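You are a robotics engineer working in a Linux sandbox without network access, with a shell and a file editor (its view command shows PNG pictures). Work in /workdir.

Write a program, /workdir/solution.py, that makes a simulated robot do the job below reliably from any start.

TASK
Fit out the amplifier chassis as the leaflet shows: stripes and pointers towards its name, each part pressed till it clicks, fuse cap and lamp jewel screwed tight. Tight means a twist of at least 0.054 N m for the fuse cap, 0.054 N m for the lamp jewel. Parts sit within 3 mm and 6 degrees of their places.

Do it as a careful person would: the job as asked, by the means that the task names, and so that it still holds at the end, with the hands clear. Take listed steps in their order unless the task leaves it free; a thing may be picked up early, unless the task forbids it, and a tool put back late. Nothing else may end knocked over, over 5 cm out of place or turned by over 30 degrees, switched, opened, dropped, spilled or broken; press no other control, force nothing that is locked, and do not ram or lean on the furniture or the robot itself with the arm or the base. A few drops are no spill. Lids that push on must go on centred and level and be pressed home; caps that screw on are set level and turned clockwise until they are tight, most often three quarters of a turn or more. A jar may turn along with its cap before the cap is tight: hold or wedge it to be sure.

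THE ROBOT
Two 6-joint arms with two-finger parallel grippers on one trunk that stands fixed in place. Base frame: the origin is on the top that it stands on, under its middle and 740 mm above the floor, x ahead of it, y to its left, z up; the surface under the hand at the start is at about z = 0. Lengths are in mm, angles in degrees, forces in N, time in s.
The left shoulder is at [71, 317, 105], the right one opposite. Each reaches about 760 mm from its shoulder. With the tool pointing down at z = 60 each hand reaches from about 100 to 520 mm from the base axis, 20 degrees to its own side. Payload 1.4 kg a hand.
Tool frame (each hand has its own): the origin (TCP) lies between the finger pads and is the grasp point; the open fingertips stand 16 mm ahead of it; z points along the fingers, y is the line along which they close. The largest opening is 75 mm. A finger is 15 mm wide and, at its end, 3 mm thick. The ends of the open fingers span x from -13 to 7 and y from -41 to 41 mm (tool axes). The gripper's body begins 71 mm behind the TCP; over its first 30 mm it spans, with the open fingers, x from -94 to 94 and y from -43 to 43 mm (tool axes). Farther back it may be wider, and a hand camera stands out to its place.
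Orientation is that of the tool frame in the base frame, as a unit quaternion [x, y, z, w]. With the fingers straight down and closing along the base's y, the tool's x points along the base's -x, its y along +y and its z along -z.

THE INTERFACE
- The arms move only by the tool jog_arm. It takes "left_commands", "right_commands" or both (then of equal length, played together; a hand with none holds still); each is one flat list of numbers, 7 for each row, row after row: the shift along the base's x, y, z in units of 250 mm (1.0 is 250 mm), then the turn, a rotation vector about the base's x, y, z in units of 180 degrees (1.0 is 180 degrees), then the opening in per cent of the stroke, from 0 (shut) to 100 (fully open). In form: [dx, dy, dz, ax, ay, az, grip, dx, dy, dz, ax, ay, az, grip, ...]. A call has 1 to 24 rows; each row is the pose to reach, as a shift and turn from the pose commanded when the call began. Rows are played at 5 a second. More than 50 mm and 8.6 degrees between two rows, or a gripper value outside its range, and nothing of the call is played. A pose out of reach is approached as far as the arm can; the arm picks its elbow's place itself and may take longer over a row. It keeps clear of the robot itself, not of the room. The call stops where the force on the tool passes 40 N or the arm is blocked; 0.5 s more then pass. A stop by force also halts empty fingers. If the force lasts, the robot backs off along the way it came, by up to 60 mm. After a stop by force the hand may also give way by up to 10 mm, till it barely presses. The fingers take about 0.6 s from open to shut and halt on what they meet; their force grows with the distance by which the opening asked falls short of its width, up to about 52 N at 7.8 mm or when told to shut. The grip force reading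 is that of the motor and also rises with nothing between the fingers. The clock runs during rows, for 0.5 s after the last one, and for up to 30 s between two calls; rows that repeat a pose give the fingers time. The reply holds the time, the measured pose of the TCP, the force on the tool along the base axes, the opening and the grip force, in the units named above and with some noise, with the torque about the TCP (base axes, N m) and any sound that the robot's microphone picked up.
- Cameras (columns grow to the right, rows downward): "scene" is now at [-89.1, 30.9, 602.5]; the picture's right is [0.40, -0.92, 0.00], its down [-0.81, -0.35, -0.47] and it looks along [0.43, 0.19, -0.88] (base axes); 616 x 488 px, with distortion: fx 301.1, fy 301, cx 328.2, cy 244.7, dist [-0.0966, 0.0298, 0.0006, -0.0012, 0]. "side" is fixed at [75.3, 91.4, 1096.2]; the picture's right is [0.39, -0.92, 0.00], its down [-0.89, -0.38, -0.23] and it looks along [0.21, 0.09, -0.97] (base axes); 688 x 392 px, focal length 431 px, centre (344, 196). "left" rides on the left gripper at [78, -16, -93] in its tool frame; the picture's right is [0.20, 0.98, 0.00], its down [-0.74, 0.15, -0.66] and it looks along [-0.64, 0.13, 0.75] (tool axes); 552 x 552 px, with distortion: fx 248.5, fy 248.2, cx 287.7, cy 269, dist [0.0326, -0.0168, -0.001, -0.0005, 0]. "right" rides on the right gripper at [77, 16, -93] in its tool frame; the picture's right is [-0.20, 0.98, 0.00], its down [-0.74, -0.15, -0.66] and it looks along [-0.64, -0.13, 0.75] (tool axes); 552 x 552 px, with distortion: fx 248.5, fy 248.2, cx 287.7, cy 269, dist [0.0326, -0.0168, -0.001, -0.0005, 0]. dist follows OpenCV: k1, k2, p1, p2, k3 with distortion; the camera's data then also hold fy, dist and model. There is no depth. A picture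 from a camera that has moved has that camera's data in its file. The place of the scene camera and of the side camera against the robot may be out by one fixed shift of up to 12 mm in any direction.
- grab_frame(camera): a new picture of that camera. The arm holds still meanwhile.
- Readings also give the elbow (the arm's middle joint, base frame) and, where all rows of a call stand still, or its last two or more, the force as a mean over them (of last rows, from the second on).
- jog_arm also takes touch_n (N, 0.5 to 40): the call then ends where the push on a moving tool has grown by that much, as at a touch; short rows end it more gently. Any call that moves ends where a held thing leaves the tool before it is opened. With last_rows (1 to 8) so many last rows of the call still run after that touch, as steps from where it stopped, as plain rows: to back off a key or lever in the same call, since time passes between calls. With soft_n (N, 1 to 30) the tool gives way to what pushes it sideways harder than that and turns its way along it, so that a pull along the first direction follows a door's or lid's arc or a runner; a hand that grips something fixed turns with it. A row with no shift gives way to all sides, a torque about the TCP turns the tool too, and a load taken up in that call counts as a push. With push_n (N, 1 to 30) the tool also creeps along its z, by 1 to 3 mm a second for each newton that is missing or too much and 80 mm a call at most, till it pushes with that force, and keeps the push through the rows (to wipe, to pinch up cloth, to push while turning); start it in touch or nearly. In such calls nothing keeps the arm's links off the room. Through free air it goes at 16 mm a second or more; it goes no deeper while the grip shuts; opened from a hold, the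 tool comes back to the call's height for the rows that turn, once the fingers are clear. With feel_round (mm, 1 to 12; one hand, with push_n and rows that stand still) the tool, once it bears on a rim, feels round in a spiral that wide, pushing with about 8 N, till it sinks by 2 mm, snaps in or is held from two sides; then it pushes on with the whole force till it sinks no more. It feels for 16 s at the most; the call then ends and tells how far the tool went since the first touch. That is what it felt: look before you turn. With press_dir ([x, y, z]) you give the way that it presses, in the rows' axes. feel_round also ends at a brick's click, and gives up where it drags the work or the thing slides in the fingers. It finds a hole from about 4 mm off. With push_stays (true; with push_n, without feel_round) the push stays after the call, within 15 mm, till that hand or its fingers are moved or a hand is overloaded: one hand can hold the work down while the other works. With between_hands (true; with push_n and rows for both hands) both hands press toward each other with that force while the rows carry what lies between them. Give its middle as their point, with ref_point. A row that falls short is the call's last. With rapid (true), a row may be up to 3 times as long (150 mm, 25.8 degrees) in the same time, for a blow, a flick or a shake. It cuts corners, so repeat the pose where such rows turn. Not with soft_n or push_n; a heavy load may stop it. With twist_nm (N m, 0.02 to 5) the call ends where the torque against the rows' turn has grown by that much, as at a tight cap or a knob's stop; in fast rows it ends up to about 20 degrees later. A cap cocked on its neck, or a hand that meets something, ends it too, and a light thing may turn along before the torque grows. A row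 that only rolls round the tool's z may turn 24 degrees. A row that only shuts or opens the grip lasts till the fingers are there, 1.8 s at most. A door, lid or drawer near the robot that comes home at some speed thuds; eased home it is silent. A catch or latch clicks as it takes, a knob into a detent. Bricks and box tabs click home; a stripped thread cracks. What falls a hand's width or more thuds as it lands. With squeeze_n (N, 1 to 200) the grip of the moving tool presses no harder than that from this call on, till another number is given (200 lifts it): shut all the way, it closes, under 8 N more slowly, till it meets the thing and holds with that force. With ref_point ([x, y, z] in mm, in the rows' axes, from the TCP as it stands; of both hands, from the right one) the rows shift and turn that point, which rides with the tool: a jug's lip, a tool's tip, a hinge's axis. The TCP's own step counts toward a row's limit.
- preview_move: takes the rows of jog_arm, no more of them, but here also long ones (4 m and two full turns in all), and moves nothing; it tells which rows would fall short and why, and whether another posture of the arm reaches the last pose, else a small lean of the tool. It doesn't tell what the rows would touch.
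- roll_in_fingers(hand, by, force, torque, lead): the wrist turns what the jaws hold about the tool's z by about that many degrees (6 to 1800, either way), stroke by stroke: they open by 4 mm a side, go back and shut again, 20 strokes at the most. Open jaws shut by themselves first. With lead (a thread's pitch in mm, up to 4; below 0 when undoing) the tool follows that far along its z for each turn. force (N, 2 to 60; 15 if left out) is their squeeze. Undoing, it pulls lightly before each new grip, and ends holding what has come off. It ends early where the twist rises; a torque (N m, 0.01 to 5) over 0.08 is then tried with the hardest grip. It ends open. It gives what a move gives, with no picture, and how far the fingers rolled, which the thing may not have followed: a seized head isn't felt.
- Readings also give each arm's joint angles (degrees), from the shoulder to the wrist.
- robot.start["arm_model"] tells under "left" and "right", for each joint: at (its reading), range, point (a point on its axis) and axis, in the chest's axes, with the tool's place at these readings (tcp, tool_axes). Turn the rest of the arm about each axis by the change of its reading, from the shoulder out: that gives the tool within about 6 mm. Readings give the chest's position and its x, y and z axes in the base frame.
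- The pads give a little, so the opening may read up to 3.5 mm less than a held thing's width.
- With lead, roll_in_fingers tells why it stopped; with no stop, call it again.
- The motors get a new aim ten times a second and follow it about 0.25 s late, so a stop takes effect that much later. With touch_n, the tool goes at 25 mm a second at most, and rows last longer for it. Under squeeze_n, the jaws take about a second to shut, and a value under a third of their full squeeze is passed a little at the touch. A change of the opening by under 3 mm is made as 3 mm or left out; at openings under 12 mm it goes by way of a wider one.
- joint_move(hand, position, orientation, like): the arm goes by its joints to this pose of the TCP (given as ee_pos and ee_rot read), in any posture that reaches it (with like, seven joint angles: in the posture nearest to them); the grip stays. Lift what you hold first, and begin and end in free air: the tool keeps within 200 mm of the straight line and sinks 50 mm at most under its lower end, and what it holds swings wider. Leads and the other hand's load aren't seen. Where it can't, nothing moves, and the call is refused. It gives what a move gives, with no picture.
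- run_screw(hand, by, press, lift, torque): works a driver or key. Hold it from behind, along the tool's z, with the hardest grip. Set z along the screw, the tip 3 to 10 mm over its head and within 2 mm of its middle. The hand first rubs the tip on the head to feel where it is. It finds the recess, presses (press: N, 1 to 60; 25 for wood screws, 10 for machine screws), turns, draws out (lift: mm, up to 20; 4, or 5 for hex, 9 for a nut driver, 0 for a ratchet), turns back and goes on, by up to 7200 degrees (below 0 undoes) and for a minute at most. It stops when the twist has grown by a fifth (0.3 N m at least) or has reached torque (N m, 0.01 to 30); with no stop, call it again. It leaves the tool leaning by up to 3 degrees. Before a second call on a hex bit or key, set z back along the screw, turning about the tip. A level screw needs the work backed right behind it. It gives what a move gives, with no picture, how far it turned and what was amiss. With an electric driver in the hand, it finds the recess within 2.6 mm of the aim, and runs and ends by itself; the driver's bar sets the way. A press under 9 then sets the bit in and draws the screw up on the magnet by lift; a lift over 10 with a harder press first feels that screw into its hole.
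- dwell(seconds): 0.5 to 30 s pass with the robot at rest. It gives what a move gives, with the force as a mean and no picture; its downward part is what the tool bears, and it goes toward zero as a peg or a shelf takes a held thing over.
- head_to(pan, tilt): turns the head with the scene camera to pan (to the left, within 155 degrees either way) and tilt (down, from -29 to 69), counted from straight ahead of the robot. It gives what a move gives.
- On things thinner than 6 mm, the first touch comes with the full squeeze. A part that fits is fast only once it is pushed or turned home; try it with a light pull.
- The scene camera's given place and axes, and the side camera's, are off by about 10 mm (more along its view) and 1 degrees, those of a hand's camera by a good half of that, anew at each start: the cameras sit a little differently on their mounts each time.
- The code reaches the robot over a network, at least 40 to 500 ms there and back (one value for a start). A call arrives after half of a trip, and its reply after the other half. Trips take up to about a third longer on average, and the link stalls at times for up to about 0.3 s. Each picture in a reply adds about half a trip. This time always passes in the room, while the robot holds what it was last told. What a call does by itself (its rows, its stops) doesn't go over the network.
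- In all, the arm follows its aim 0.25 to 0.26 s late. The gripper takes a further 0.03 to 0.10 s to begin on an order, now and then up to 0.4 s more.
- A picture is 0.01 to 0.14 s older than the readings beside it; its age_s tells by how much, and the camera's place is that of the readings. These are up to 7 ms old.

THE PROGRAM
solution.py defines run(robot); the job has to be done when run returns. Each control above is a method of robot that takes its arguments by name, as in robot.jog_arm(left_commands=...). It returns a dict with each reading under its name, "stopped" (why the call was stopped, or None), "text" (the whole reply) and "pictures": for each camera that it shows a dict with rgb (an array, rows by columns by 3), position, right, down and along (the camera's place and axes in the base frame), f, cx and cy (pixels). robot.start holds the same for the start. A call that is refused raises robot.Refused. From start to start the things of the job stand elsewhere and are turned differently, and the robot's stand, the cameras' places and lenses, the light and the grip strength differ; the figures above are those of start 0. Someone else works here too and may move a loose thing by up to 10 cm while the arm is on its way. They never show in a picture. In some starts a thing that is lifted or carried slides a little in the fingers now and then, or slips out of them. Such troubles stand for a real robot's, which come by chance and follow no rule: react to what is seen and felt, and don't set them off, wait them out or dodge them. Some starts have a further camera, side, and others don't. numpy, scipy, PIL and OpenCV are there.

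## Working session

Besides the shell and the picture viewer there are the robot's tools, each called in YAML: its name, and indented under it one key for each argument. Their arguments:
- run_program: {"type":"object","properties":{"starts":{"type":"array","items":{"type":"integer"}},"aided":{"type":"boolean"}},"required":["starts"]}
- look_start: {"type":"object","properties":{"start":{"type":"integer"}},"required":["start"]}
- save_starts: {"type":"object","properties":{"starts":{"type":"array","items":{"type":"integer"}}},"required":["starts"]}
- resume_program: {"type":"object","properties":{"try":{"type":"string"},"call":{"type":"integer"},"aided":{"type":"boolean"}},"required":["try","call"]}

Start 0 reads:
time_s: 0.0
left_ee_pos: [167.9, 538.9, 118.1]
left_ee_rot: [0.0, 1.0, 0.007, 0.001]
left_contact_force: [0.2, 0.4, -0.3]
left_moment: [0.0, 0.02, -0.01]
left_opening: 74.9
left_gripper_force: 0.0
left_joint angles: [-57.4, 1.8, 0.0, 104.4, 73.2, 90.3, -57.3]
left_elbow: [75.0, 324.1, 368.8]
right_ee_pos: [398.2, -296.7, 121.3]
right_ee_rot: [0.001, 1.0, 0.003, -0.01]
right_contact_force: [0.1, 1.0, -0.6]
right_moment: [0.01, -0.03, 0.03]
right_opening: 74.9
right_gripper_force: 0.1
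right_joint angles: [0.4, 25.9, 0.0, 73.7, 81.5, 89.7, 0.5]
right_elbow: [195.1, -299.0, 342.1]
chest position: [-0.0, -0.0, 105.2]
chest axes: [[1.0, 0.0, 0.0], [0.0, 1.0, 0.0], [0.0, 0.0, 1.0]]
head pan, tilt: [23.5, 61.8]
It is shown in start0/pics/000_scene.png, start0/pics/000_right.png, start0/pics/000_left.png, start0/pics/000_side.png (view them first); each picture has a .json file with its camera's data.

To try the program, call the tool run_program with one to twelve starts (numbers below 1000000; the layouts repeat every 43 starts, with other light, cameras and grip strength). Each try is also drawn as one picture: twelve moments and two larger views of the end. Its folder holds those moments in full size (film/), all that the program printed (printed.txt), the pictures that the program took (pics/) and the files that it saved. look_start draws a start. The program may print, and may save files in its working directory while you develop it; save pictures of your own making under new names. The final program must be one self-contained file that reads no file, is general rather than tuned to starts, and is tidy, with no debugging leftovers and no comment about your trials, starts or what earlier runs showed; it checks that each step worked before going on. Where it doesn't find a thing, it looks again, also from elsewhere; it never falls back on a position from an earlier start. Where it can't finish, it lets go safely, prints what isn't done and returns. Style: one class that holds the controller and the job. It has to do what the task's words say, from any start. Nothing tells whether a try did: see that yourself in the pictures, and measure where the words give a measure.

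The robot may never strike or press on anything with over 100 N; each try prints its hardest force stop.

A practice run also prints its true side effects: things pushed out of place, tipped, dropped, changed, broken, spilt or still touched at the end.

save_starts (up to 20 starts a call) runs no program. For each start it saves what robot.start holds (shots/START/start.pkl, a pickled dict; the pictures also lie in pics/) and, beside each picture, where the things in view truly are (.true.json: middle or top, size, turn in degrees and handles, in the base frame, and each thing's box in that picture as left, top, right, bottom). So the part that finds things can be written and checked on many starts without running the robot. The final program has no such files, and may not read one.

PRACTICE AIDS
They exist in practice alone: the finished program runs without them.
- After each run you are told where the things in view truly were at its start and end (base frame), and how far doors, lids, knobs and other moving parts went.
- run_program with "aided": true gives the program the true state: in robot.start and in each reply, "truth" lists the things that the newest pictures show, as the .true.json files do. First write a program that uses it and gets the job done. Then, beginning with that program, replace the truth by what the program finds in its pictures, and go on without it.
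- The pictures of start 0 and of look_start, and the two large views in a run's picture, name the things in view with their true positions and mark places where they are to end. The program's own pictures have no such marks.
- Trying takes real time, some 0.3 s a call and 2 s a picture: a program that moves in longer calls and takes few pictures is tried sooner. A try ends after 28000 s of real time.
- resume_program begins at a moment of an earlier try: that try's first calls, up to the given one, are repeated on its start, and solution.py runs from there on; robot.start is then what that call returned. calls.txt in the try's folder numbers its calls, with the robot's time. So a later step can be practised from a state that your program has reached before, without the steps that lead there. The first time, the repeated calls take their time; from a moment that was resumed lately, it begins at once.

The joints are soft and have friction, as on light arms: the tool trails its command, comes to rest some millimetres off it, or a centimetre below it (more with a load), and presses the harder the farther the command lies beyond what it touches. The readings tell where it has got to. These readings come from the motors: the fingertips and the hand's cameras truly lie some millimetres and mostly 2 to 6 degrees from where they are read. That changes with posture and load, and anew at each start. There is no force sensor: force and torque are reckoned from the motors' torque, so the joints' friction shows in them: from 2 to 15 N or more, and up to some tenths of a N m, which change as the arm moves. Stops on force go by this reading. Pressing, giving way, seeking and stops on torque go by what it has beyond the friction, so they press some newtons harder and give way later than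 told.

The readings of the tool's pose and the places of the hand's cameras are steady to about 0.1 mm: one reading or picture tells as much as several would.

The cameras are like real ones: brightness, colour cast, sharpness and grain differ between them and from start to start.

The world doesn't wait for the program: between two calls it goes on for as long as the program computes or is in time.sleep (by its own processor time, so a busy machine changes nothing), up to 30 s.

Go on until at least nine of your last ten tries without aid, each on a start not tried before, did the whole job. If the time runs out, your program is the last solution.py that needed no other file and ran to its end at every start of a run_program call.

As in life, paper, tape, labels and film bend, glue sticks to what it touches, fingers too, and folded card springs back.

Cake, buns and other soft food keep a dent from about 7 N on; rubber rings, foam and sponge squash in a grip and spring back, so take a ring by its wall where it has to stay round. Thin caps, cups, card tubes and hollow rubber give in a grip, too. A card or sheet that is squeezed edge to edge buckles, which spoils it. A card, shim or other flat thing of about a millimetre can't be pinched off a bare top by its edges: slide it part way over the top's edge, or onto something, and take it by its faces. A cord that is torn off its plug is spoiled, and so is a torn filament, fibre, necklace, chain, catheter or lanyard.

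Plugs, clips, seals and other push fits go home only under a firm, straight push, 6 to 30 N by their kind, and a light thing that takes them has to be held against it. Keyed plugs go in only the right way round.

```bash
cd /workdir; ls -laR . | head -60; nproc; free -g; python3 -c "import numpy, scipy, cv2, PIL; print(numpy.__version__, scipy.__version__, cv2.__version__, PIL.__version__)"; cat start0/pics/*.json
```

```text
.:
total 16
drwxr-xr-x  4 agent agent 4096 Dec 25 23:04 .
drwxr-xr-x 22 root  root  4096 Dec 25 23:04 ..
drwxr-xr-x  2 agent agent 4096 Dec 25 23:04 pics
drwxr-xr-x  3 agent agent 4096 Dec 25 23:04 start0

./pics:
total 8
drwxr-xr-x 2 agent agent 4096 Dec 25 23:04 .
drwxr-xr-x 4 agent agent 4096 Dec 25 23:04 ..

./start0:
total 12
drwxr-xr-x 3 agent agent 4096 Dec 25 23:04 .
drwxr-xr-x 4 agent agent 4096 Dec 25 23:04 ..
drwxr-xr-x 2 agent agent 4096 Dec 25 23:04 pics

./start0/pics:
total 1732
drwxr-xr-x 2 agent agent   4096 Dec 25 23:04 .
drwxr-xr-x 3 agent agent   4096 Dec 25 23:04 ..
-rw-r--r-- 1 agent agent    273 Jan  1  1970 000_left.json
-rw-r--r-- 1 agent agent 413728 Jan  1  1970 000_left.png
-rw-r--r-- 1 agent agent    275 Jan  1  1970 000_right.json
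-rw-r--r-- 1 agent agent 391258 Jan  1  1970 000_right.png
-rw-r--r-- 1 agent agent    272 Jan  1  1970 000_scene.json
-rw-r--r-- 1 agent agent 476501 Jan  1  1970 000_scene.png
-rw-r--r-- 1 agent agent    194 Jan  1  1970 000_side.json
-rw-r--r-- 1 agent agent 458343 Jan  1  1970 000_side.png
2
               total        used        free      shared  buff/cache   available
Mem:               3           0           3           0           0           3
Swap:              0           0           0
2.3.5 1.16.1 4.12.0 12.3.0
{"position": [89.4, 521.4, 211.0], "right": [-0.2027, 0.9792, 0.0131], "down": [0.7371, 0.1438, 0.6603], "along": [0.6447, 0.1434, -0.7509], "f": 248.5, "cx": 287.7, "cy": 269.0, "fy": 248.2, "dist": [0.0326, -0.0168, -0.001, -0.0005, 0], "model": "radial", "age_s": 0.098}{"position": [322.3, -281.3, 216.8], "right": [0.2054, 0.9787, 0.0012], "down": [0.7505, -0.1583, 0.6417], "along": [0.6281, -0.1309, -0.767], "f": 248.5, "cx": 287.7, "cy": 269.0, "fy": 248.2, "dist": [0.0326, -0.0168, -0.001, -0.0005, 0], "model": "radial", "age_s": 0.096}{"position": [-89.1, 30.9, 602.5], "right": [0.3993, -0.9168, 0.0], "down": [-0.8081, -0.352, -0.4722], "along": [0.4329, 0.1886, -0.8815], "f": 301.1, "cx": 328.2, "cy": 244.7, "fy": 301.0, "dist": [-0.0966, 0.0298, 0.0006, -0.0012, 0], "model": "radial", "age_s": 0.102}{"position": [75.3, 91.4, 1096.2], "right": [0.3932, -0.9194, 0.0], "down": [-0.8945, -0.3825, -0.2316], "along": [0.2129, 0.0911, -0.9728], "f": 430.6, "cx": 344.0, "cy": 196.0, "age_s": 0.106}
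```

View /workdir/start0/pics/000_scene.png

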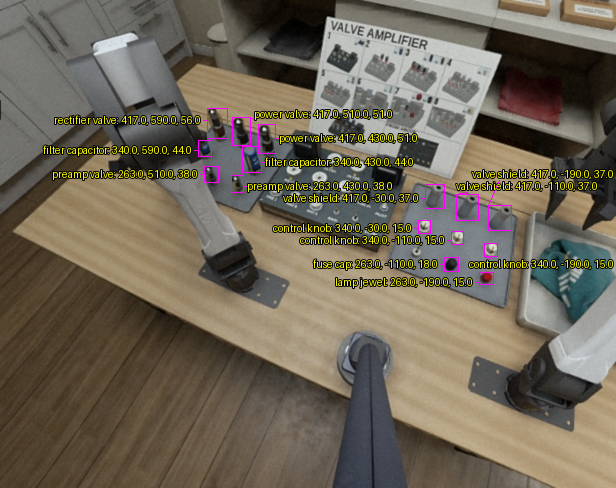

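View /workdir/start0/pics/000_right.png

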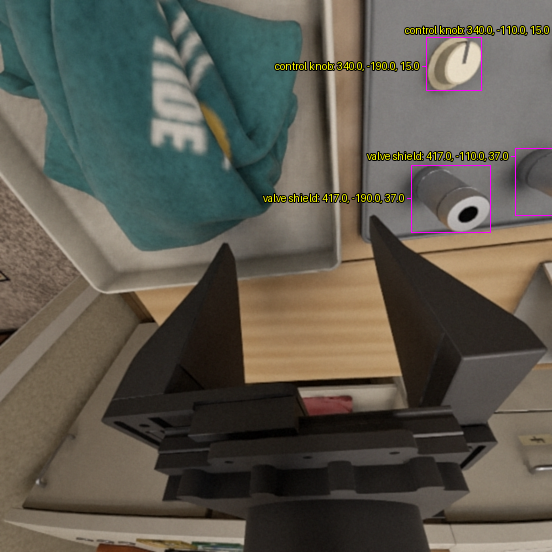

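View /workdir/start0/pics/000_left.png

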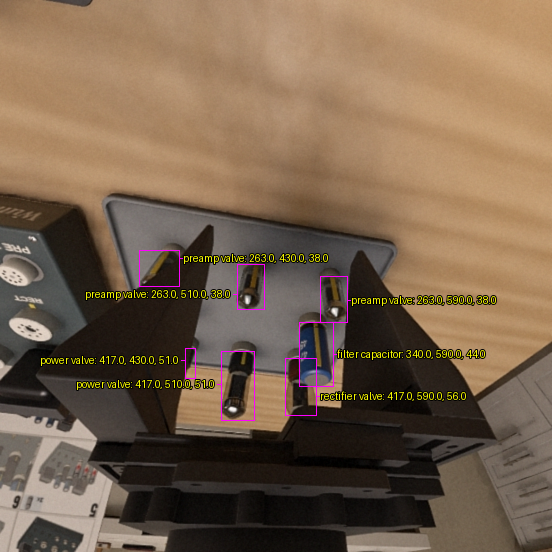

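View /workdir/start0/pics/000_side.png

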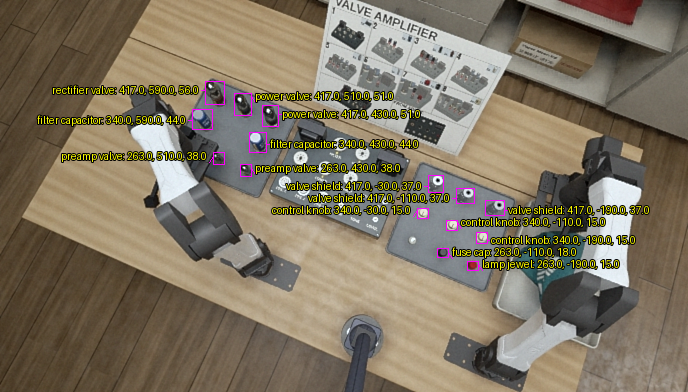

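save_starts:
  starts: [0,1,2,3,4,5,6,7,8,9,10,11,12,13,14,15,16,17,18,19]

```text
shots/0: start.pkl, pics/000_scene.true.json, pics/000_right.true.json, pics/000_left.true.json, pics/000_side.true.json
shots/1: start.pkl, pics/000_scene.true.json, pics/000_right.true.json, pics/000_left.true.json, pics/000_side.true.json
shots/2: start.pkl, pics/000_scene.true.json, pics/000_right.true.json, pics/000_left.true.json, pics/000_side.true.json
shots/3: start.pkl, pics/000_scene.true.json, pics/000_right.true.json, pics/000_left.true.json, pics/000_side.true.json
shots/4: start.pkl, pics/000_scene.true.json, pics/000_right.true.json, pics/000_left.true.json, pics/000_side.true.json
shots/5: start.pkl, pics/000_scene.true.json, pics/000_right.true.json, pics/000_left.true.json, pics/000_side.true.json
shots/6: start.pkl, pics/000_scene.true.json, pics/000_right.true.json, pics/000_left.true.json, pics/000_side.true.json
shots/7: start.pkl, pics/000_scene.true.json, pics/000_right.true.json, pics/000_left.true.json, pics/000_side.true.json
shots/8: start.pkl, pics/000_scene.true.json, pics/000_right.true.json, pics/000_left.true.json, pics/000_side.true.json
shots/9: start.pkl, pics/000_scene.true.json, pics/000_right.true.json, pics/000_left.true.json, pics/000_side.true.json
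shots/10: start.pkl, pics/000_scene.true.json, pics/000_right.true.json, pics/000_left.true.json, pics/000_side.true.json
shots/11: start.pkl, pics/000_scene.true.json, pics/000_right.true.json, pics/000_left.true.json, pics/000_side.true.json
shots/12: start.pkl, pics/000_scene.true.json, pics/000_right.true.json, pics/000_left.true.json, pics/000_side.true.json
shots/13: start.pkl, pics/000_scene.true.json, pics/000_right.true.json, pics/000_left.true.json, pics/000_side.true.json
shots/14: start.pkl, pics/000_scene.true.json, pics/000_right.true.json, pics/000_left.true.json, pics/000_side.true.json
shots/15: start.pkl, pics/000_scene.true.json, pics/000_right.true.json, pics/000_left.true.json, pics/000_side.true.json
shots/16: start.pkl, pics/000_scene.true.json, pics/000_right.true.json, pics/000_left.true.json, pics/000_side.true.json
shots/17: start.pkl, pics/000_scene.true.json, pics/000_right.true.json, pics/000_left.true.json, pics/000_side.true.json
shots/18: start.pkl, pics/000_scene.true.json, pics/000_right.true.json, pics/000_left.true.json, pics/000_side.true.json
shots/19: start.pkl, pics/000_scene.true.json, pics/000_right.true.json, pics/000_left.true.json, pics/000_side.true.json
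```

look_start:
  start: 1

```text
time_s: 0.0
left_ee_pos: [160.6, 541.4, 129.0]
left_ee_rot: [-0.001, 1.0, 0.007, -0.002]
left_contact_force: [0.5, 0.0, 1.2]
left_moment: [0.02, 0.0, -0.01]
left_opening: 75.0
left_gripper_force: 0.0
left_joint angles: [-58.8, 1.5, 0.0, 102.2, 75.7, 90.6, -58.7]
left_elbow: [74.0, 323.1, 368.9]
right_ee_pos: [396.2, -296.3, 122.1]
right_ee_rot: [0.001, 1.0, 0.003, -0.014]
right_contact_force: [0.5, 0.4, -0.1]
right_moment: [0.02, -0.03, 0.01]
right_opening: 75.0
right_gripper_force: 0.0
right_joint angles: [0.4, 25.9, 0.0, 73.6, 82.0, 89.7, 0.5]
right_elbow: [195.0, -298.8, 342.0]
chest position: [0.0, -0.1, 104.9]
chest axes: [[1.0, 0.0, 0.0], [0.0, 1.0, 0.0], [0.0, 0.0, 1.0]]
head pan, tilt: [21.1, 57.9]
pictures: runs/002_start1/pics/000_scene.png, runs/002_start1/pics/000_right.png, runs/002_start1/pics/000_left.png, runs/002_start1/pics/000_side.png
```

```bash
cd /workdir; ls shots/0 shots/0/pics; cat shots/0/pics/000_scene.true.json; echo; cat shots/0/pics/000_side.true.json; echo; python3 -c "
import pickle
d=pickle.load(open('shots/0/start.pkl','rb'))
for k,v in d.items():
    if k=='pictures':
        for c,p in v.items(): print(c,{a:(b.shape if a=='rgb' else b) for a,b in p.items()})
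    else: print(k,':',v)
"
```

```text
shots/0:
pics
start.pkl

shots/0/pics:
000_left.json
000_left.png
000_left.true.json
000_right.json
000_right.png
000_right.true.json
000_scene.json
000_scene.png
000_scene.true.json
000_side.json
000_side.png
000_side.true.json
{"time_s": 0.0, "things": [{"name": "filter capacitor", "centre": [340.0, 590.0, 44.0], "size": [33.0, 33.0, 74.0], "yaw": -87.0, "tilt": 0, "foot_top_z": [7.0, 81.0], "box": [198, 140, 211, 156]}, {"name": "filter capacitor", "centre": [340.0, 430.0, 44.0], "size": [33.0, 33.0, 74.0], "yaw": -80.0, "tilt": 0, "foot_top_z": [7.0, 81.0], "box": [242, 146, 261, 172]}, {"name": "rectifier valve", "centre": [417.0, 590.0, 56.0], "size": [39.0, 39.0, 98.0], "yaw": -83.0, "tilt": 0, "foot_top_z": [7.0, 105.0], "box": [207, 108, 227, 138]}, {"name": "power valve", "centre": [417.0, 510.0, 51.0], "size": [32.0, 32.0, 88.0], "yaw": -97.0, "tilt": 0, "foot_top_z": [7.0, 95.0], "box": [232, 117, 250, 145]}, {"name": "power valve", "centre": [417.0, 430.0, 51.0], "size": [32.0, 32.0, 88.0], "yaw": -95.0, "tilt": 0, "foot_top_z": [7.0, 95.0], "box": [258, 124, 275, 153]}, {"name": "preamp valve", "centre": [263.0, 590.0, 38.0], "size": [21.0, 21.0, 58.0], "yaw": -81.0, "tilt": 0, "foot_top_z": [9.0, 67.0]}, {"name": "preamp valve", "centre": [263.0, 510.0, 38.0], "size": [21.0, 21.0, 58.0], "yaw": -102.0, "tilt": 0, "foot_top_z": [9.0, 67.0], "box": [204, 166, 218, 182]}, {"name": "preamp valve", "centre": [263.0, 430.0, 38.0], "size": [21.0, 21.0, 58.0], "yaw": -82.0, "tilt": 0, "foot_top_z": [9.0, 67.0], "box": [231, 175, 243, 192]}, {"name": "valve shield", "centre": [417.0, -30.0, 37.0], "size": [27.0, 27.0, 64.0], "yaw": -83.0, "tilt": 0, "foot_top_z": [5.0, 70.0], "box": [425, 184, 444, 208]}, {"name": "valve shield",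 "centre": [417.0, -110.0, 37.0], "size": [27.0, 27.0, 64.0], "yaw": -91.0, "tilt": 0, "foot_top_z": [5.0, 70.0], "box": [456, 194, 478, 220]}, {"name": "valve shield", "centre": [417.0, -190.0, 37.0], "size": [27.0, 27.0, 64.0], "yaw": -95.0, "tilt": 0, "foot_top_z": [5.0, 70.0], "box": [488, 205, 511, 230]}, {"name": "control knob", "centre": [340.0, -30.0, 15.0], "size": [27.0, 27.0, 20.0], "yaw": -95.0, "tilt": 0, "foot_top_z": [5.0, 25.0], "box": [418, 220, 430, 233]}, {"name": "control knob", "centre": [340.0, -110.0, 15.0], "size": [27.0, 27.0, 20.0], "yaw": -96.0, "tilt": 0, "foot_top_z": [5.0, 25.0], "box": [451, 231, 463, 244]}, {"name": "control knob", "centre": [340.0, -190.0, 15.0], "size": [27.0, 27.0, 20.0], "yaw": -91.0, "tilt": 0, "foot_top_z": [5.0, 25.0], "box": [484, 243, 497, 256]}, {"name": "fuse cap", "centre": [263.0, -110.0, 18.0], "size": [22.0, 22.0, 25.0], "yaw": -90.0, "tilt": 0, "foot_top_z": [5.0, 30.0], "box": [444, 257, 458, 271]}, {"name": "lamp jewel", "centre": [263.0, -190.0, 15.0], "size": [22.0, 22.0, 20.0], "yaw": -90.0, "tilt": 0, "foot_top_z": [5.0, 25.0], "box": [479, 272, 493, 284]}]}
{"time_s": 0.0, "things": [{"name": "filter capacitor", "centre": [340.0, 590.0, 44.0], "size": [33.0, 33.0, 74.0], "yaw": -87.0, "tilt": 0, "foot_top_z": [7.0, 81.0], "box": [192, 109, 212, 129]}, {"name": "filter capacitor", "centre": [340.0, 430.0, 44.0], "size": [33.0, 33.0, 74.0], "yaw": -80.0, "tilt": 0, "foot_top_z": [7.0, 81.0], "box": [249, 132, 266, 152]}, {"name": "rectifier valve", "centre": [417.0, 590.0, 56.0], "size": [39.0, 39.0, 98.0], "yaw": -83.0, "tilt": 0, "foot_top_z": [7.0, 105.0], "box": [205, 81, 224, 104]}, {"name": "power valve", "centre": [417.0, 510.0, 51.0], "size": [32.0, 32.0, 88.0], "yaw": -97.0, "tilt": 0, "foot_top_z":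 [7.0, 95.0], "box": [234, 93, 251, 115]}, {"name": "power valve", "centre": [417.0, 430.0, 51.0], "size": [32.0, 32.0, 88.0], "yaw": -95.0, "tilt": 0, "foot_top_z": [7.0, 95.0], "box": [262, 105, 278, 126]}, {"name": "preamp valve", "centre": [263.0, 590.0, 38.0], "size": [21.0, 21.0, 58.0], "yaw": -81.0, "tilt": 0, "foot_top_z": [9.0, 67.0]}, {"name": "preamp valve", "centre": [263.0, 510.0, 38.0], "size": [21.0, 21.0, 58.0], "yaw": -102.0, "tilt": 0, "foot_top_z": [9.0, 67.0], "box": [213, 152, 224, 164]}, {"name": "preamp valve", "centre": [263.0, 430.0, 38.0], "size": [21.0, 21.0, 58.0], "yaw": -82.0, "tilt": 0, "foot_top_z": [9.0, 67.0], "box": [240, 164, 251, 176]}, {"name": "valve shield", "centre": [417.0, -30.0, 37.0], "size": [27.0, 27.0, 64.0], "yaw": -83.0, "tilt": 0, "foot_top_z": [5.0, 70.0], "box": [428, 175, 443, 192]}, {"name": "valve shield", "centre": [417.0, -110.0, 37.0], "size": [27.0, 27.0, 64.0], "yaw": -91.0, "tilt": 0, "foot_top_z": [5.0, 70.0], "box": [456, 188, 474, 203]}, {"name": "valve shield", "centre": [417.0, -190.0, 37.0], "size": [27.0, 27.0, 64.0], "yaw": -95.0, "tilt": 0, "foot_top_z": [5.0, 70.0], "box": [485, 200, 504, 215]}, {"name": "control knob", "centre": [340.0, -30.0, 15.0], "size": [27.0, 27.0, 20.0], "yaw": -95.0, "tilt": 0, "foot_top_z": [5.0, 25.0], "box": [417, 208, 428, 218]}, {"name": "control knob", "centre": [340.0, -110.0, 15.0], "size": [27.0, 27.0, 20.0], "yaw": -96.0, "tilt": 0, "foot_top_z": [5.0, 25.0], "box": [446, 220, 457, 230]}, {"name": "control knob", "centre": [340.0, -190.0, 15.0], "size": [27.0, 27.0, 20.0], "yaw": -91.0, "tilt": 0, "foot_top_z": [5.0, 25.0], "box": [476, 232, 487, 243]}, {"name": "fuse cap", "centre": [263.0, -110.0, 18.0], "size": [22.0, 22.0, 25.0], "yaw": -90.0, "tilt": 0, "foot_top_z":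 [5.0, 30.0], "box": [437, 248, 448, 257]}, {"name": "lamp jewel", "centre": [263.0, -190.0, 15.0], "size": [22.0, 22.0, 20.0], "yaw": -90.0, "tilt": 0, "foot_top_z": [5.0, 25.0], "box": [467, 261, 478, 270]}]}
stopped : None
text : time_s: 0.0
left_ee_pos: [167.9, 538.9, 118.1]
left_ee_rot: [0.0, 1.0, 0.007, 0.001]
left_contact_force: [0.2, 0.4, -0.3]
left_moment: [0.0, 0.02, -0.01]
left_opening: 74.9
left_gripper_force: 0.0
left_joint angles: [-57.4, 1.8, 0.0, 104.4, 73.2, 90.3, -57.3]
left_elbow: [75.0, 324.1, 368.8]
right_ee_pos: [398.2, -296.7, 121.3]
right_ee_rot: [0.001, 1.0, 0.003, -0.01]
right_contact_force: [0.1, 1.0, -0.6]
right_moment: [0.01, -0.03, 0.03]
right_opening: 74.9
right_gripper_force: 0.1
right_joint angles: [0.4, 25.9, 0.0, 73.7, 81.5, 89.7, 0.5]
right_elbow: [195.1, -299.0, 342.1]
chest position: [-0.0, -0.0, 105.2]
chest axes: [[1.0, 0.0, 0.0], [0.0, 1.0, 0.0], [0.0, 0.0, 1.0]]
head pan, tilt: [23.5, 61.8]
time_s : 0.0
left_ee_pos : [167.9, 538.9, 118.1]
left_ee_rot : [0.0, 1.0, 0.007, 0.001]
left_contact_force : [0.2, 0.4, -0.3]
left_moment : [0.0, 0.02, -0.01]
left_opening : 74.9
left_gripper_force : 0.0
left_joint angles : [-57.4, 1.8, 0.0, 104.4, 73.2, 90.3, -57.3]
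left_elbow : [75.0, 324.1, 368.8]
right_ee_pos : [398.2, -296.7, 121.3]
right_ee_rot : [0.001, 1.0, 0.003, -0.01]
right_contact_force : [0.1, 1.0, -0.6]
right_moment : [0.01, -0.03, 0.03]
right_opening : 74.9
right_gripper_force : 0.1
right_joint angles : [0.4, 25.9, 0.0, 73.7, 81.5, 89.7, 0.5]
right_elbow : [195.1, -299.0, 342.1]
chest position : [-0.0, -0.0, 105.2]
chest axes : [[1.0, 0.0, 0.0], [0.0, 1.0, 0.0], [0.0, 0.0, 1.0]]
head pan, tilt : [23.5, 61.8]
scene {'position': array([-89.1,  30.9, 602.5]), 'right': array([ 0.3993, -0.9168,  0.    ]), 'down': array([-0.8081, -0.352 , -0.4722]), 'along': array([ 0.4329,  0.1886, -0.8815]), 'f': 301.1, 'cx': 328.2, 'cy': 244.7, 'fy': 301.0, 'dist': array([-0.0966,  0.0298,  0.0006, -0.0012,  0.    ]), 'model': 'radial', 'age_s': 0.102, 'rgb': (488, 616, 3)}
right {'position': array([ 322.3, -281.3,  216.8]), 'right': array([0.2054, 0.9787, 0.0012]), 'down': array([ 0.7505, -0.1583,  0.6417]), 'along': array([ 0.6281, -0.1309, -0.767 ]), 'f': 248.5, 'cx': 287.7, 'cy': 269.0, 'fy': 248.2, 'dist': array([ 0.0326, -0.0168, -0.001 , -0.0005,  0.    ]), 'model': 'radial', 'age_s': 0.096, 'rgb': (552, 552, 3)}
left {'position': array([ 89.4, 521.4, 211. ]), 'right': array([-0.2027,  0.9792,  0.0131]), 'down': array([0.7371, 0.1438, 0.6603]), 'along': array([ 0.6447,  0.1434, -0.7509]), 'f': 248.5, 'cx': 287.7, 'cy': 269.0, 'fy': 248.2, 'dist': array([ 0.0326, -0.0168, -0.001 , -0.0005,  0.    ]), 'model': 'radial', 'age_s': 0.098, 'rgb': (552, 552, 3)}
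side {'position': array([  75.3,   91.4, 1096.2]), 'right': array([ 0.3932, -0.9194,  0.    ]), 'down': array([-0.8945, -0.3825, -0.2316]), 'along': array([ 0.2129,  0.0911, -0.9728]), 'f': 430.6, 'cx': 344.0, 'cy': 196.0, 'age_s': 0.106, 'rgb': (392, 688, 3)}
arm_model : {'left': {'at': [-57.36, 1.75, 0.0, 104.39, 73.17, 90.33, -57.34], 'range': [[-148.0, 173.0], [-88.0, 118.0], [0.0, 0.0], [2.0, 175.0], [-88.0, 88.0], [2.0, 178.0], [-118.0, 118.0]], 'point': [[60.0, 300.0, -40.9], [70.8, 316.8, 0.0], [70.8, 316.8, 0.0], [75.2, 323.6, 263.9], [211.1, 535.8, 253.4], [232.9, 569.9, 179.9], [211.6, 537.1, 144.1]], 'axis': [[0.0, 0.0, -1.0], [-0.842, 0.5394, 0.0], [0.0, 0.0, 0.0], [-0.842, 0.5394, 0.0], [-0.842, 0.5394, 0.0], [0.5394, 0.842, 0.0121], [-0.0017, -0.0133, 0.9999]], 'slides': [False, False, False, False, False, False, False], 'tcp': [167.9, 538.8, 13.1], 'tool_axes': [[-1.0, -0.0003, -0.0017], [-0.0003, 0.9999, 0.0133], [0.0017, 0.0133, -0.9999]]}, 'right': {'at': [0.36, 25.93, 0.0, 73.69, 81.5, 89.73, 0.47], 'range': [[-148.0, 173.0], [-88.0, 118.0], [0.0, 0.0], [2.0, 175.0], [-88.0, 88.0], [2.0, 178.0], [-118.0, 118.0]], 'point': [[60.0, -300.0, -40.9], [80.0, -299.8, 0.0], [80.0, -299.8, 0.0], [195.4, -299.1, 237.5], [447.0, -297.5, 255.7], [485.1, -297.3, 180.9], [444.9, -297.4, 146.4]], 'axis': [[0.0, 0.0, 1.0], [-0.0063, 1.0, 0.0], [0.0, 0.0, 0.0], [-0.0063, 1.0, 0.0], [-0.0063, 1.0, 0.0], [-0.9998, -0.0063, 0.0195], [-0.0195, 0.0046, -0.9998]], 'slides': [False, False, False, False, False, False, False], 'tcp': [398.3, -296.7, 16.3], 'tool_axes': [[-0.9998, 0.002, 0.0195], [0.0021, 1.0, 0.0045], [-0.0195, 0.0046, -0.9998]]}}
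```

View /workdir/runs/002_start1/pics/000_scene.png

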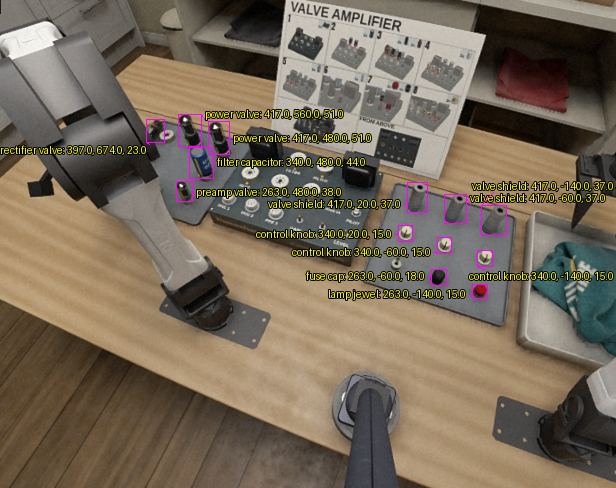

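```bash
cd /workdir; cat > tab.py <<'E'
import json,glob,sys,pickle
for s in sorted(int(x.split('/')[1]) for x in glob.glob('shots/*')):
    seen={}
    for f in glob.glob(f'shots/{s}/pics/*.true.json'):
        for t in json.load(open(f))['things']:
            seen[(t['name'],tuple(t['centre']))]=t
    d=pickle.load(open(f'shots/{s}/start.pkl','rb'))
    print('==',s,list(d['pictures']),d['left_ee_pos'],d['right_ee_pos'],d['head pan, tilt'],d['chest position'])
    print('   '+'; '.join(f"{k[0][:9]} {int(k[1][0])},{int(k[1][1])},{int(k[1][2])} y{int(t['yaw'])}"+(f" T{t['tilt']}" if t['tilt'] else '') for k,t in sorted(seen.items())))
E
python3 tab.py
```

```text
== 0 ['scene', 'right', 'left', 'side'] [167.9, 538.9, 118.1] [398.2, -296.7, 121.3] [23.5, 61.8] [-0.0, -0.0, 105.2]
   control k 340,-190,15 y-91; control k 340,-110,15 y-96; control k 340,-30,15 y-95; filter ca 340,430,44 y-80; filter ca 340,590,44 y-87; fuse cap 263,-110,18 y-90; lamp jewe 263,-190,15 y-90; power val 417,430,51 y-95; power val 417,510,51 y-97; preamp va 263,430,38 y-82; preamp va 263,510,38 y-102; preamp va 263,590,38 y-81; rectifier 417,590,56 y-83; valve shi 417,-190,37 y-95; valve shi 417,-110,37 y-91; valve shi 417,-30,37 y-83
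== 1 ['scene', 'right', 'left', 'side'] [160.6, 541.4, 129.0] [396.2, -296.3, 122.1] [21.1, 57.9] [0.0, -0.1, 104.9]
   control k 340,-140,15 y-91; control k 340,-60,15 y-96; control k 340,20,15 y-95; filter ca 340,480,44 y-80; filter ca 340,640,44 y-87; fuse cap 263,-60,18 y-90; lamp jewe 263,-140,15 y-90; power val 417,480,51 y-95; power val 417,560,51 y-97; preamp va 263,480,38 y-82; preamp va 263,560,38 y-102; preamp va 263,640,38 y-81; rectifier 397,674,23 y-112 T86; valve shi 417,-140,37 y-95; valve shi 417,-60,37 y-91; valve shi 417,20,37 y-83
== 2 ['scene', 'right', 'left', 'side'] [160.3, 541.8, 149.3] [396.6, -296.6, 122.1] [19.0, 50.2] [-0.0, 0.0, 104.8]
   control k 340,-140,15 y-91; control k 340,-60,15 y-96; control k 340,20,15 y-95; filter ca 340,480,44 y-80; filter ca 340,640,44 y-87; fuse cap 263,-60,18 y-90; lamp jewe 263,-140,15 y-90; power val 417,480,51 y-95; power val 417,560,51 y-97; preamp va 263,480,38 y-82; preamp va 263,560,38 y-102; preamp va 263,640,38 y-81; rectifier 401,671,23 y-73 T86; valve shi 417,-140,37 y-95; valve shi 417,-60,37 y-91; valve shi 417,20,37 y-83
== 3 ['scene', 'right', 'left', 'side'] [397.5, 296.6, 117.5] [397.1, -296.8, 122.1] [24.9, 59.1] [0.1, -0.0, 105.0]
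   control k 290,-140,15 y-91; control k 290,-60,15 y-96; control k 290,20,15 y-95; filter ca 290,480,44 y-80; filter ca 290,640,44 y-87; fuse cap 213,-60,18 y-90; lamp jewe 213,-140,15 y-90; power val 367,480,51 y-95; power val 367,560,51 y-97; preamp va 213,480,38 y-82; preamp va 213,560,38 y-102; preamp va 213,640,38 y-81; rectifier 367,640,56 y-83; valve shi 367,-140,37 y-95; valve shi 367,-60,37 y-91; valve shi 367,20,37 y-83
== 4 ['scene', 'right', 'left', 'side'] [162.6, 540.7, 147.7] [398.5, -297.1, 122.0] [18.1, 51.1] [0.0, 0.1, 104.7]
   control k 340,-190,15 y-91; control k 340,-110,15 y-96; control k 340,-30,15 y-95; filter ca 340,430,44 y-80; filter ca 340,590,44 y-87; fuse cap 263,-110,18 y-90; lamp jewe 263,-190,15 y-90; power val 417,430,51 y-95; power val 417,510,51 y-97; preamp va 263,430,38 y-82; preamp va 263,510,38 y-102; preamp va 263,590,38 y-81; rectifier 400,620,23 y-75 T86; valve shi 417,-190,37 y-95; valve shi 417,-110,37 y-91; valve shi 417,-30,37 y-83
== 5 ['scene', 'right', 'left', 'side'] [164.5, 539.5, 121.6] [396.9, -296.3, 122.1] [17.6, 50.7] [0.1, 0.0, 105.0]
   control k 340,-190,15 y-91; control k 340,-110,15 y-96; control k 340,-30,15 y-95; filter ca 328,623,21 y-89 T90; filter ca 340,430,44 y-80; fuse cap 263,-110,18 y-90; lamp jewe 263,-190,15 y-90; power val 417,430,51 y-95; power val 417,510,51 y-97; preamp va 263,430,38 y-82; preamp va 263,510,38 y-102; preamp va 263,590,38 y-81; rectifier 420,623,24 y-66 T86; valve shi 417,-190,37 y-95; valve shi 417,-110,37 y-91; valve shi 417,-30,37 y-83
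== 6 ['scene', 'right', 'left', 'side'] [396.8, 296.9, 117.5] [397.1, -296.7, 122.1] [5.8, 60.5] [-0.0, 0.0, 105.2]
   control k 340,-390,15 y-91; control k 340,-310,15 y-96; control k 340,-230,15 y-95; filter ca 340,230,44 y-80; filter ca 340,390,44 y-87; fuse cap 263,-310,18 y-90; lamp jewe 263,-390,15 y-90; power val 417,230,51 y-95; power val 417,310,51 y-97; preamp va 263,230,38 y-82; preamp va 263,310,38 y-102; preamp va 263,390,38 y-81; rectifier 420,431,25 y-117 T97; valve shi 417,-390,37 y-95; valve shi 417,-310,37 y-91; valve shi 417,-230,37 y-83
== 7 ['scene', 'right', 'left', 'side'] [398.3, 296.8, 115.8] [396.0, -296.3, 122.6] [9.3, 56.5] [0.1, -0.3, 104.8]
   control k 290,-290,15 y-91; control k 290,-210,15 y-96; control k 290,-130,15 y-95; filter ca 277,523,21 y-82 T90; filter ca 290,330,44 y-80; fuse cap 213,-210,18 y-90; lamp jewe 213,-290,15 y-90; power val 367,330,51 y-95; power val 367,410,51 y-97; preamp va 213,330,38 y-82; preamp va 213,410,38 y-102; preamp va 213,490,38 y-81; rectifier 367,490,56 y-83; valve shi 367,-290,37 y-95; valve shi 367,-210,37 y-91; valve shi 367,-130,37 y-83
== 8 ['scene', 'right', 'left', 'side'] [167.0, 538.6, 126.7] [396.8, -296.5, 122.3] [25.4, 56.5] [-0.1, 0.0, 105.2]
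   control k 340,-190,15 y-91; control k 340,-110,15 y-96; control k 340,-30,15 y-95; filter ca 327,623,21 y-89 T90; filter ca 340,430,44 y-80; fuse cap 263,-110,18 y-90; lamp jewe 263,-190,15 y-90; power val 417,430,51 y-95; power val 424,555,21 y89 T92; preamp va 263,430,38 y-82; preamp va 263,510,38 y-102; preamp va 263,590,38 y-81; rectifier 417,590,56 y-83; valve shi 417,-190,37 y-95; valve shi 417,-110,37 y-91; valve shi 417,-30,37 y-83
== 9 ['scene', 'right', 'left', 'side'] [397.0, 296.5, 118.7] [396.6, -296.7, 121.8] [15.1, 49.5] [0.1, 0.1, 104.9]
   control k 290,-240,15 y-91; control k 290,-160,15 y-96; control k 290,-80,15 y-95; filter ca 286,380,44 y-80; filter ca 298,573,21 y-89 T90; fuse cap 213,-160,18 y-90; glass fus 213,-80,21 y-90; power val 362,460,51 y-96; power val 363,380,51 y-95; preamp va 208,460,38 y-102; preamp va 208,540,38 y-81; preamp va 209,380,38 y-82; rectifier 362,540,56 y-83; valve shi 367,-240,37 y-95; valve shi 367,-160,37 y-91; valve shi 367,-80,37 y-83
== 10 ['scene', 'right', 'left', 'side'] [397.4, 296.4, 108.7] [393.9, -297.0, 125.5] [26.6, 59.0] [-0.0, 0.0, 105.1]
   control k 340,-90,15 y-91; control k 340,-10,15 y-96; control k 340,70,15 y-95; filter ca 340,530,44 y-80; filter ca 340,690,44 y-87; fuse cap 263,-10,18 y-90; lamp jewe 263,-90,15 y-90; power val 417,530,51 y-95; power val 421,669,33 y132 T73; preamp va 263,530,38 y-82; preamp va 263,610,38 y-102; preamp va 263,690,38 y-81; rectifier 400,728,25 y-87 T93; valve shi 417,-90,37 y-95; valve shi 417,-10,37 y-91; valve shi 417,70,37 y-83
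== 11 ['scene', 'right', 'left', 'side'] [160.4, 541.4, 122.8] [398.5, -296.6, 122.0] [20.8, 51.2] [-0.0, -0.1, 105.1]
   control k 340,-140,15 y-91; control k 340,-60,15 y-96; control k 340,20,15 y-95; filter ca 338,678,21 y90 T90; filter ca 340,480,44 y-80; fuse cap 263,-60,18 y-90; lamp jewe 263,-140,15 y-90; power val 416,559,51 y-96; power val 417,480,51 y-95; preamp va 263,480,38 y-82; preamp va 263,560,38 y-102; preamp va 263,640,38 y-81; rectifier 448,573,24 y-159 T86; valve shi 417,-140,37 y-95; valve shi 417,-60,37 y-91; valve shi 417,20,37 y-83
== 12 ['scene', 'right', 'left', 'side'] [167.4, 538.2, 127.6] [396.8, -296.4, 122.1] [15.7, 54.7] [0.0, -0.1, 105.0]
   control k 340,-190,15 y-91; control k 340,-110,15 y-96; control k 340,-30,15 y-95; filter ca 340,430,44 y-80; filter ca 340,590,44 y-87; fuse cap 263,-110,18 y-90; lamp jewe 263,-190,15 y-90; power val 417,430,51 y-95; power val 417,510,51 y-97; preamp va 263,430,38 y-82; preamp va 263,510,38 y-102; preamp va 263,590,38 y-81; rectifier 417,590,56 y-83; valve shi 417,-190,37 y-95; valve shi 417,-110,37 y-91; valve shi 417,-30,37 y-83
== 13 ['scene', 'right', 'left', 'side'] [398.5, 297.0, 123.8] [397.4, -296.4, 121.8] [11.6, 48.9] [0.0, 0.0, 104.8]
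   control k 340,-290,15 y-91; control k 340,-210,15 y-96; control k 340,-130,15 y-95; filter ca 340,330,44 y-80; filter ca 340,490,44 y-87; fuse cap 263,-210,18 y-90; lamp jewe 263,-290,15 y-90; power val 417,330,51 y-95; power val 417,410,51 y-97; preamp va 263,330,38 y-82; preamp va 263,410,38 y-102; preamp va 263,490,38 y-81; rectifier 422,524,23 y-87 T86; valve shi 417,-290,37 y-95; valve shi 417,-210,37 y-91; valve shi 417,-130,37 y-83
== 14 ['scene', 'right', 'left', 'side'] [396.5, 296.5, 135.8] [396.7, -296.7, 121.9] [11.3, 52.6] [-0.0, -0.0, 105.1]
   control k 340,-240,15 y-91; control k 340,-160,15 y-96; control k 340,-80,15 y-95; filter ca 340,380,44 y-80; filter ca 358,572,21 y-96 T90; fuse cap 263,-160,18 y-90; lamp jewe 263,-240,15 y-90; power val 417,380,51 y-95; power val 417,460,51 y-97; preamp va 263,380,38 y-82; preamp va 263,460,38 y-102; preamp va 263,540,38 y-81; rectifier 417,540,56 y-83; valve shi 417,-240,37 y-95; valve shi 417,-160,37 y-91; valve shi 417,-80,37 y-83
== 15 ['scene', 'right', 'left', 'side'] [396.5, 296.5, 109.0] [398.5, -297.0, 121.1] [8.0, 54.3] [-0.1, -0.0, 105.0]
   control k 340,-390,15 y-91; control k 340,-310,15 y-96; control k 340,-230,15 y-95; filter ca 340,230,44 y-80; filter ca 340,390,44 y-87; fuse cap 263,-310,18 y-90; lamp jewe 263,-390,15 y-90; power val 417,230,51 y-95; power val 417,310,51 y-97; preamp va 263,230,38 y-82; preamp va 263,310,38 y-102; preamp va 263,390,38 y-81; rectifier 339,569,19 y130 T86; valve shi 417,-390,37 y-95; valve shi 417,-310,37 y-91; valve shi 417,-230,37 y-83
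== 16 ['scene', 'right', 'left', 'side'] [396.0, 296.9, 116.2] [396.5, -296.8, 121.8] [18.0, 59.6] [0.1, 0.0, 105.1]
   control k 290,-190,15 y-91; control k 290,-110,15 y-96; control k 290,-30,15 y-95; filter ca 290,430,44 y-80; filter ca 290,590,44 y-87; fuse cap 213,-110,18 y-90; lamp jewe 213,-190,15 y-90; power val 292,686,16 y95 T92; power val 367,430,51 y-95; preamp va 213,430,38 y-82; preamp va 213,510,38 y-102; preamp va 213,590,38 y-81; rectifier 386,620,24 y118 T86; valve shi 367,-190,37 y-95; valve shi 367,-110,37 y-91; valve shi 367,-30,37 y-83
== 17 ['scene', 'right', 'left', 'side'] [167.0, 538.8, 126.7] [398.0, -297.0, 121.9] [19.5, 44.7] [0.2, -0.1, 105.0]
   control k 340,-190,15 y-91; control k 340,-110,15 y-96; control k 340,-30,15 y-95; filter ca 340,430,44 y-80; filter ca 340,590,44 y-87; fuse cap 263,-110,18 y-90; lamp jewe 263,-190,15 y-90; power val 417,430,51 y-95; power val 417,510,51 y-97; preamp va 263,430,38 y-82; preamp va 263,510,38 y-102; preamp va 263,590,38 y-81; rectifier 417,590,56 y-83; valve shi 417,-190,37 y-95; valve shi 417,-110,37 y-91; valve shi 417,-30,37 y-83
== 18 ['scene', 'right', 'left', 'side'] [160.6, 540.8, 125.5] [396.6, -296.7, 122.1] [17.7, 49.7] [-0.0, 0.1, 104.9]
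   control k 340,-190,15 y-91; control k 340,-110,15 y-96; control k 340,-30,15 y-95; filter ca 340,430,44 y-80; filter ca 340,590,44 y-87; fuse cap 263,-110,18 y-90; lamp jewe 263,-190,15 y-90; power val 417,430,51 y-95; power val 417,510,51 y-97; preamp va 263,430,38 y-82; preamp va 263,510,38 y-102; preamp va 263,590,38 y-81; rectifier 413,743,19 y27 T86; valve shi 417,-190,37 y-95; valve shi 417,-110,37 y-91; valve shi 417,-30,37 y-83
== 19 ['scene', 'right', 'left', 'side'] [167.3, 538.0, 127.5] [396.6, -297.0, 121.8] [21.2, 51.5] [-0.2, 0.2, 105.2]
   control k 340,-190,15 y-91; control k 340,-110,15 y-96; control k 340,-30,15 y-95; filter ca 340,430,44 y-80; filter ca 340,590,44 y-87; fuse cap 263,-110,18 y-90; lamp jewe 263,-190,15 y-90; power val 417,430,51 y-95; power val 417,510,51 y-97; preamp va 263,430,38 y-82; preamp va 263,510,38 y-102; preamp va 263,590,38 y-81; rectifier 417,590,56 y-83; valve shi 417,-190,37 y-95; valve shi 417,-110,37 y-91; valve shi 417,-30,37 y-83
```

save_starts:
  starts: [20,21,22,23,24,25,26,27,28,29,30,31,32,33,34,35,36,37,38,39]

```text
shots/20: start.pkl, pics/000_scene.true.json, pics/000_right.true.json, pics/000_left.true.json, pics/000_side.true.json
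shots/21: start.pkl, pics/000_scene.true.json, pics/000_right.true.json, pics/000_left.true.json, pics/000_side.true.json
shots/22: start.pkl, pics/000_scene.true.json, pics/000_right.true.json, pics/000_left.true.json, pics/000_side.true.json
shots/23: start.pkl, pics/000_scene.true.json, pics/000_right.true.json, pics/000_left.true.json, pics/000_side.true.json
shots/24: start.pkl, pics/000_scene.true.json, pics/000_right.true.json, pics/000_left.true.json, pics/000_side.true.json
shots/25: start.pkl, pics/000_scene.true.json, pics/000_right.true.json, pics/000_left.true.json, pics/000_side.true.json
shots/26: start.pkl, pics/000_scene.true.json, pics/000_right.true.json, pics/000_left.true.json, pics/000_side.true.json
shots/27: start.pkl, pics/000_scene.true.json, pics/000_right.true.json, pics/000_left.true.json, pics/000_side.true.json
shots/28: start.pkl, pics/000_scene.true.json, pics/000_right.true.json, pics/000_left.true.json, pics/000_side.true.json
shots/29: start.pkl, pics/000_scene.true.json, pics/000_right.true.json, pics/000_left.true.json, pics/000_side.true.json
shots/30: start.pkl, pics/000_scene.true.json, pics/000_right.true.json, pics/000_left.true.json, pics/000_side.true.json
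shots/31: start.pkl, pics/000_scene.true.json, pics/000_right.true.json, pics/000_left.true.json, pics/000_side.true.json
shots/32: start.pkl, pics/000_scene.true.json, pics/000_right.true.json, pics/000_left.true.json, pics/000_side.true.json
shots/33: start.pkl, pics/000_scene.true.json, pics/000_right.true.json, pics/000_left.true.json, pics/000_side.true.json
shots/34: start.pkl, pics/000_scene.true.json, pics/000_right.true.json, pics/000_left.true.json, pics/000_side.true.json
shots/35: start.pkl, pics/000_scene.true.json, pics/000_right.true.json, pics/000_left.true.json, pics/000_side.true.json
shots/36: start.pkl, pics/000_scene.true.json, pics/000_right.true.json, pics/000_left.true.json, pics/000_side.true.json
shots/37: start.pkl, pics/000_scene.true.json, pics/000_right.true.json, pics/000_left.true.json, pics/000_side.true.json
shots/38: start.pkl, pics/000_scene.true.json, pics/000_right.true.json, pics/000_left.true.json, pics/000_side.true.json
shots/39: start.pkl, pics/000_scene.true.json, pics/000_right.true.json, pics/000_left.true.json, pics/000_side.true.json
```

save_starts:
  starts: [40,41,42,43,44,45,46,47,48,49,50,51,52,53,54,55,56,57,58,59]

```text
shots/40: start.pkl, pics/000_scene.true.json, pics/000_right.true.json, pics/000_left.true.json, pics/000_side.true.json
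shots/41: start.pkl, pics/000_scene.true.json, pics/000_right.true.json, pics/000_left.true.json, pics/000_side.true.json
shots/42: start.pkl, pics/000_scene.true.json, pics/000_right.true.json, pics/000_left.true.json, pics/000_side.true.json
shots/43: start.pkl, pics/000_scene.true.json, pics/000_right.true.json, pics/000_left.true.json, pics/000_side.true.json
shots/44: start.pkl, pics/000_scene.true.json, pics/000_right.true.json, pics/000_left.true.json, pics/000_side.true.json
shots/45: start.pkl, pics/000_scene.true.json, pics/000_right.true.json, pics/000_left.true.json, pics/000_side.true.json
shots/46: start.pkl, pics/000_scene.true.json, pics/000_right.true.json, pics/000_left.true.json, pics/000_side.true.json
shots/47: start.pkl, pics/000_scene.true.json, pics/000_right.true.json, pics/000_left.true.json, pics/000_side.true.json
shots/48: start.pkl, pics/000_scene.true.json, pics/000_right.true.json, pics/000_left.true.json, pics/000_side.true.json
shots/49: start.pkl, pics/000_scene.true.json, pics/000_right.true.json, pics/000_left.true.json, pics/000_side.true.json
shots/50: start.pkl, pics/000_scene.true.json, pics/000_right.true.json, pics/000_left.true.json, pics/000_side.true.json
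shots/51: start.pkl, pics/000_scene.true.json, pics/000_right.true.json, pics/000_left.true.json, pics/000_side.true.json
shots/52: start.pkl, pics/000_scene.true.json, pics/000_right.true.json, pics/000_left.true.json, pics/000_side.true.json
shots/53: start.pkl, pics/000_scene.true.json, pics/000_right.true.json, pics/000_left.true.json, pics/000_side.true.json
shots/54: start.pkl, pics/000_scene.true.json, pics/000_right.true.json, pics/000_left.true.json, pics/000_side.true.json
shots/55: start.pkl, pics/000_scene.true.json, pics/000_right.true.json, pics/000_left.true.json, pics/000_side.true.json
shots/56: start.pkl, pics/000_scene.true.json, pics/000_right.true.json, pics/000_left.true.json, pics/000_side.true.json
shots/57: start.pkl, pics/000_scene.true.json, pics/000_right.true.json, pics/000_left.true.json, pics/000_side.true.json
shots/58: start.pkl, pics/000_scene.true.json, pics/000_right.true.json, pics/000_left.true.json, pics/000_side.true.json
shots/59: start.pkl, pics/000_scene.true.json, pics/000_right.true.json, pics/000_left.true.json, pics/000_side.true.json
```

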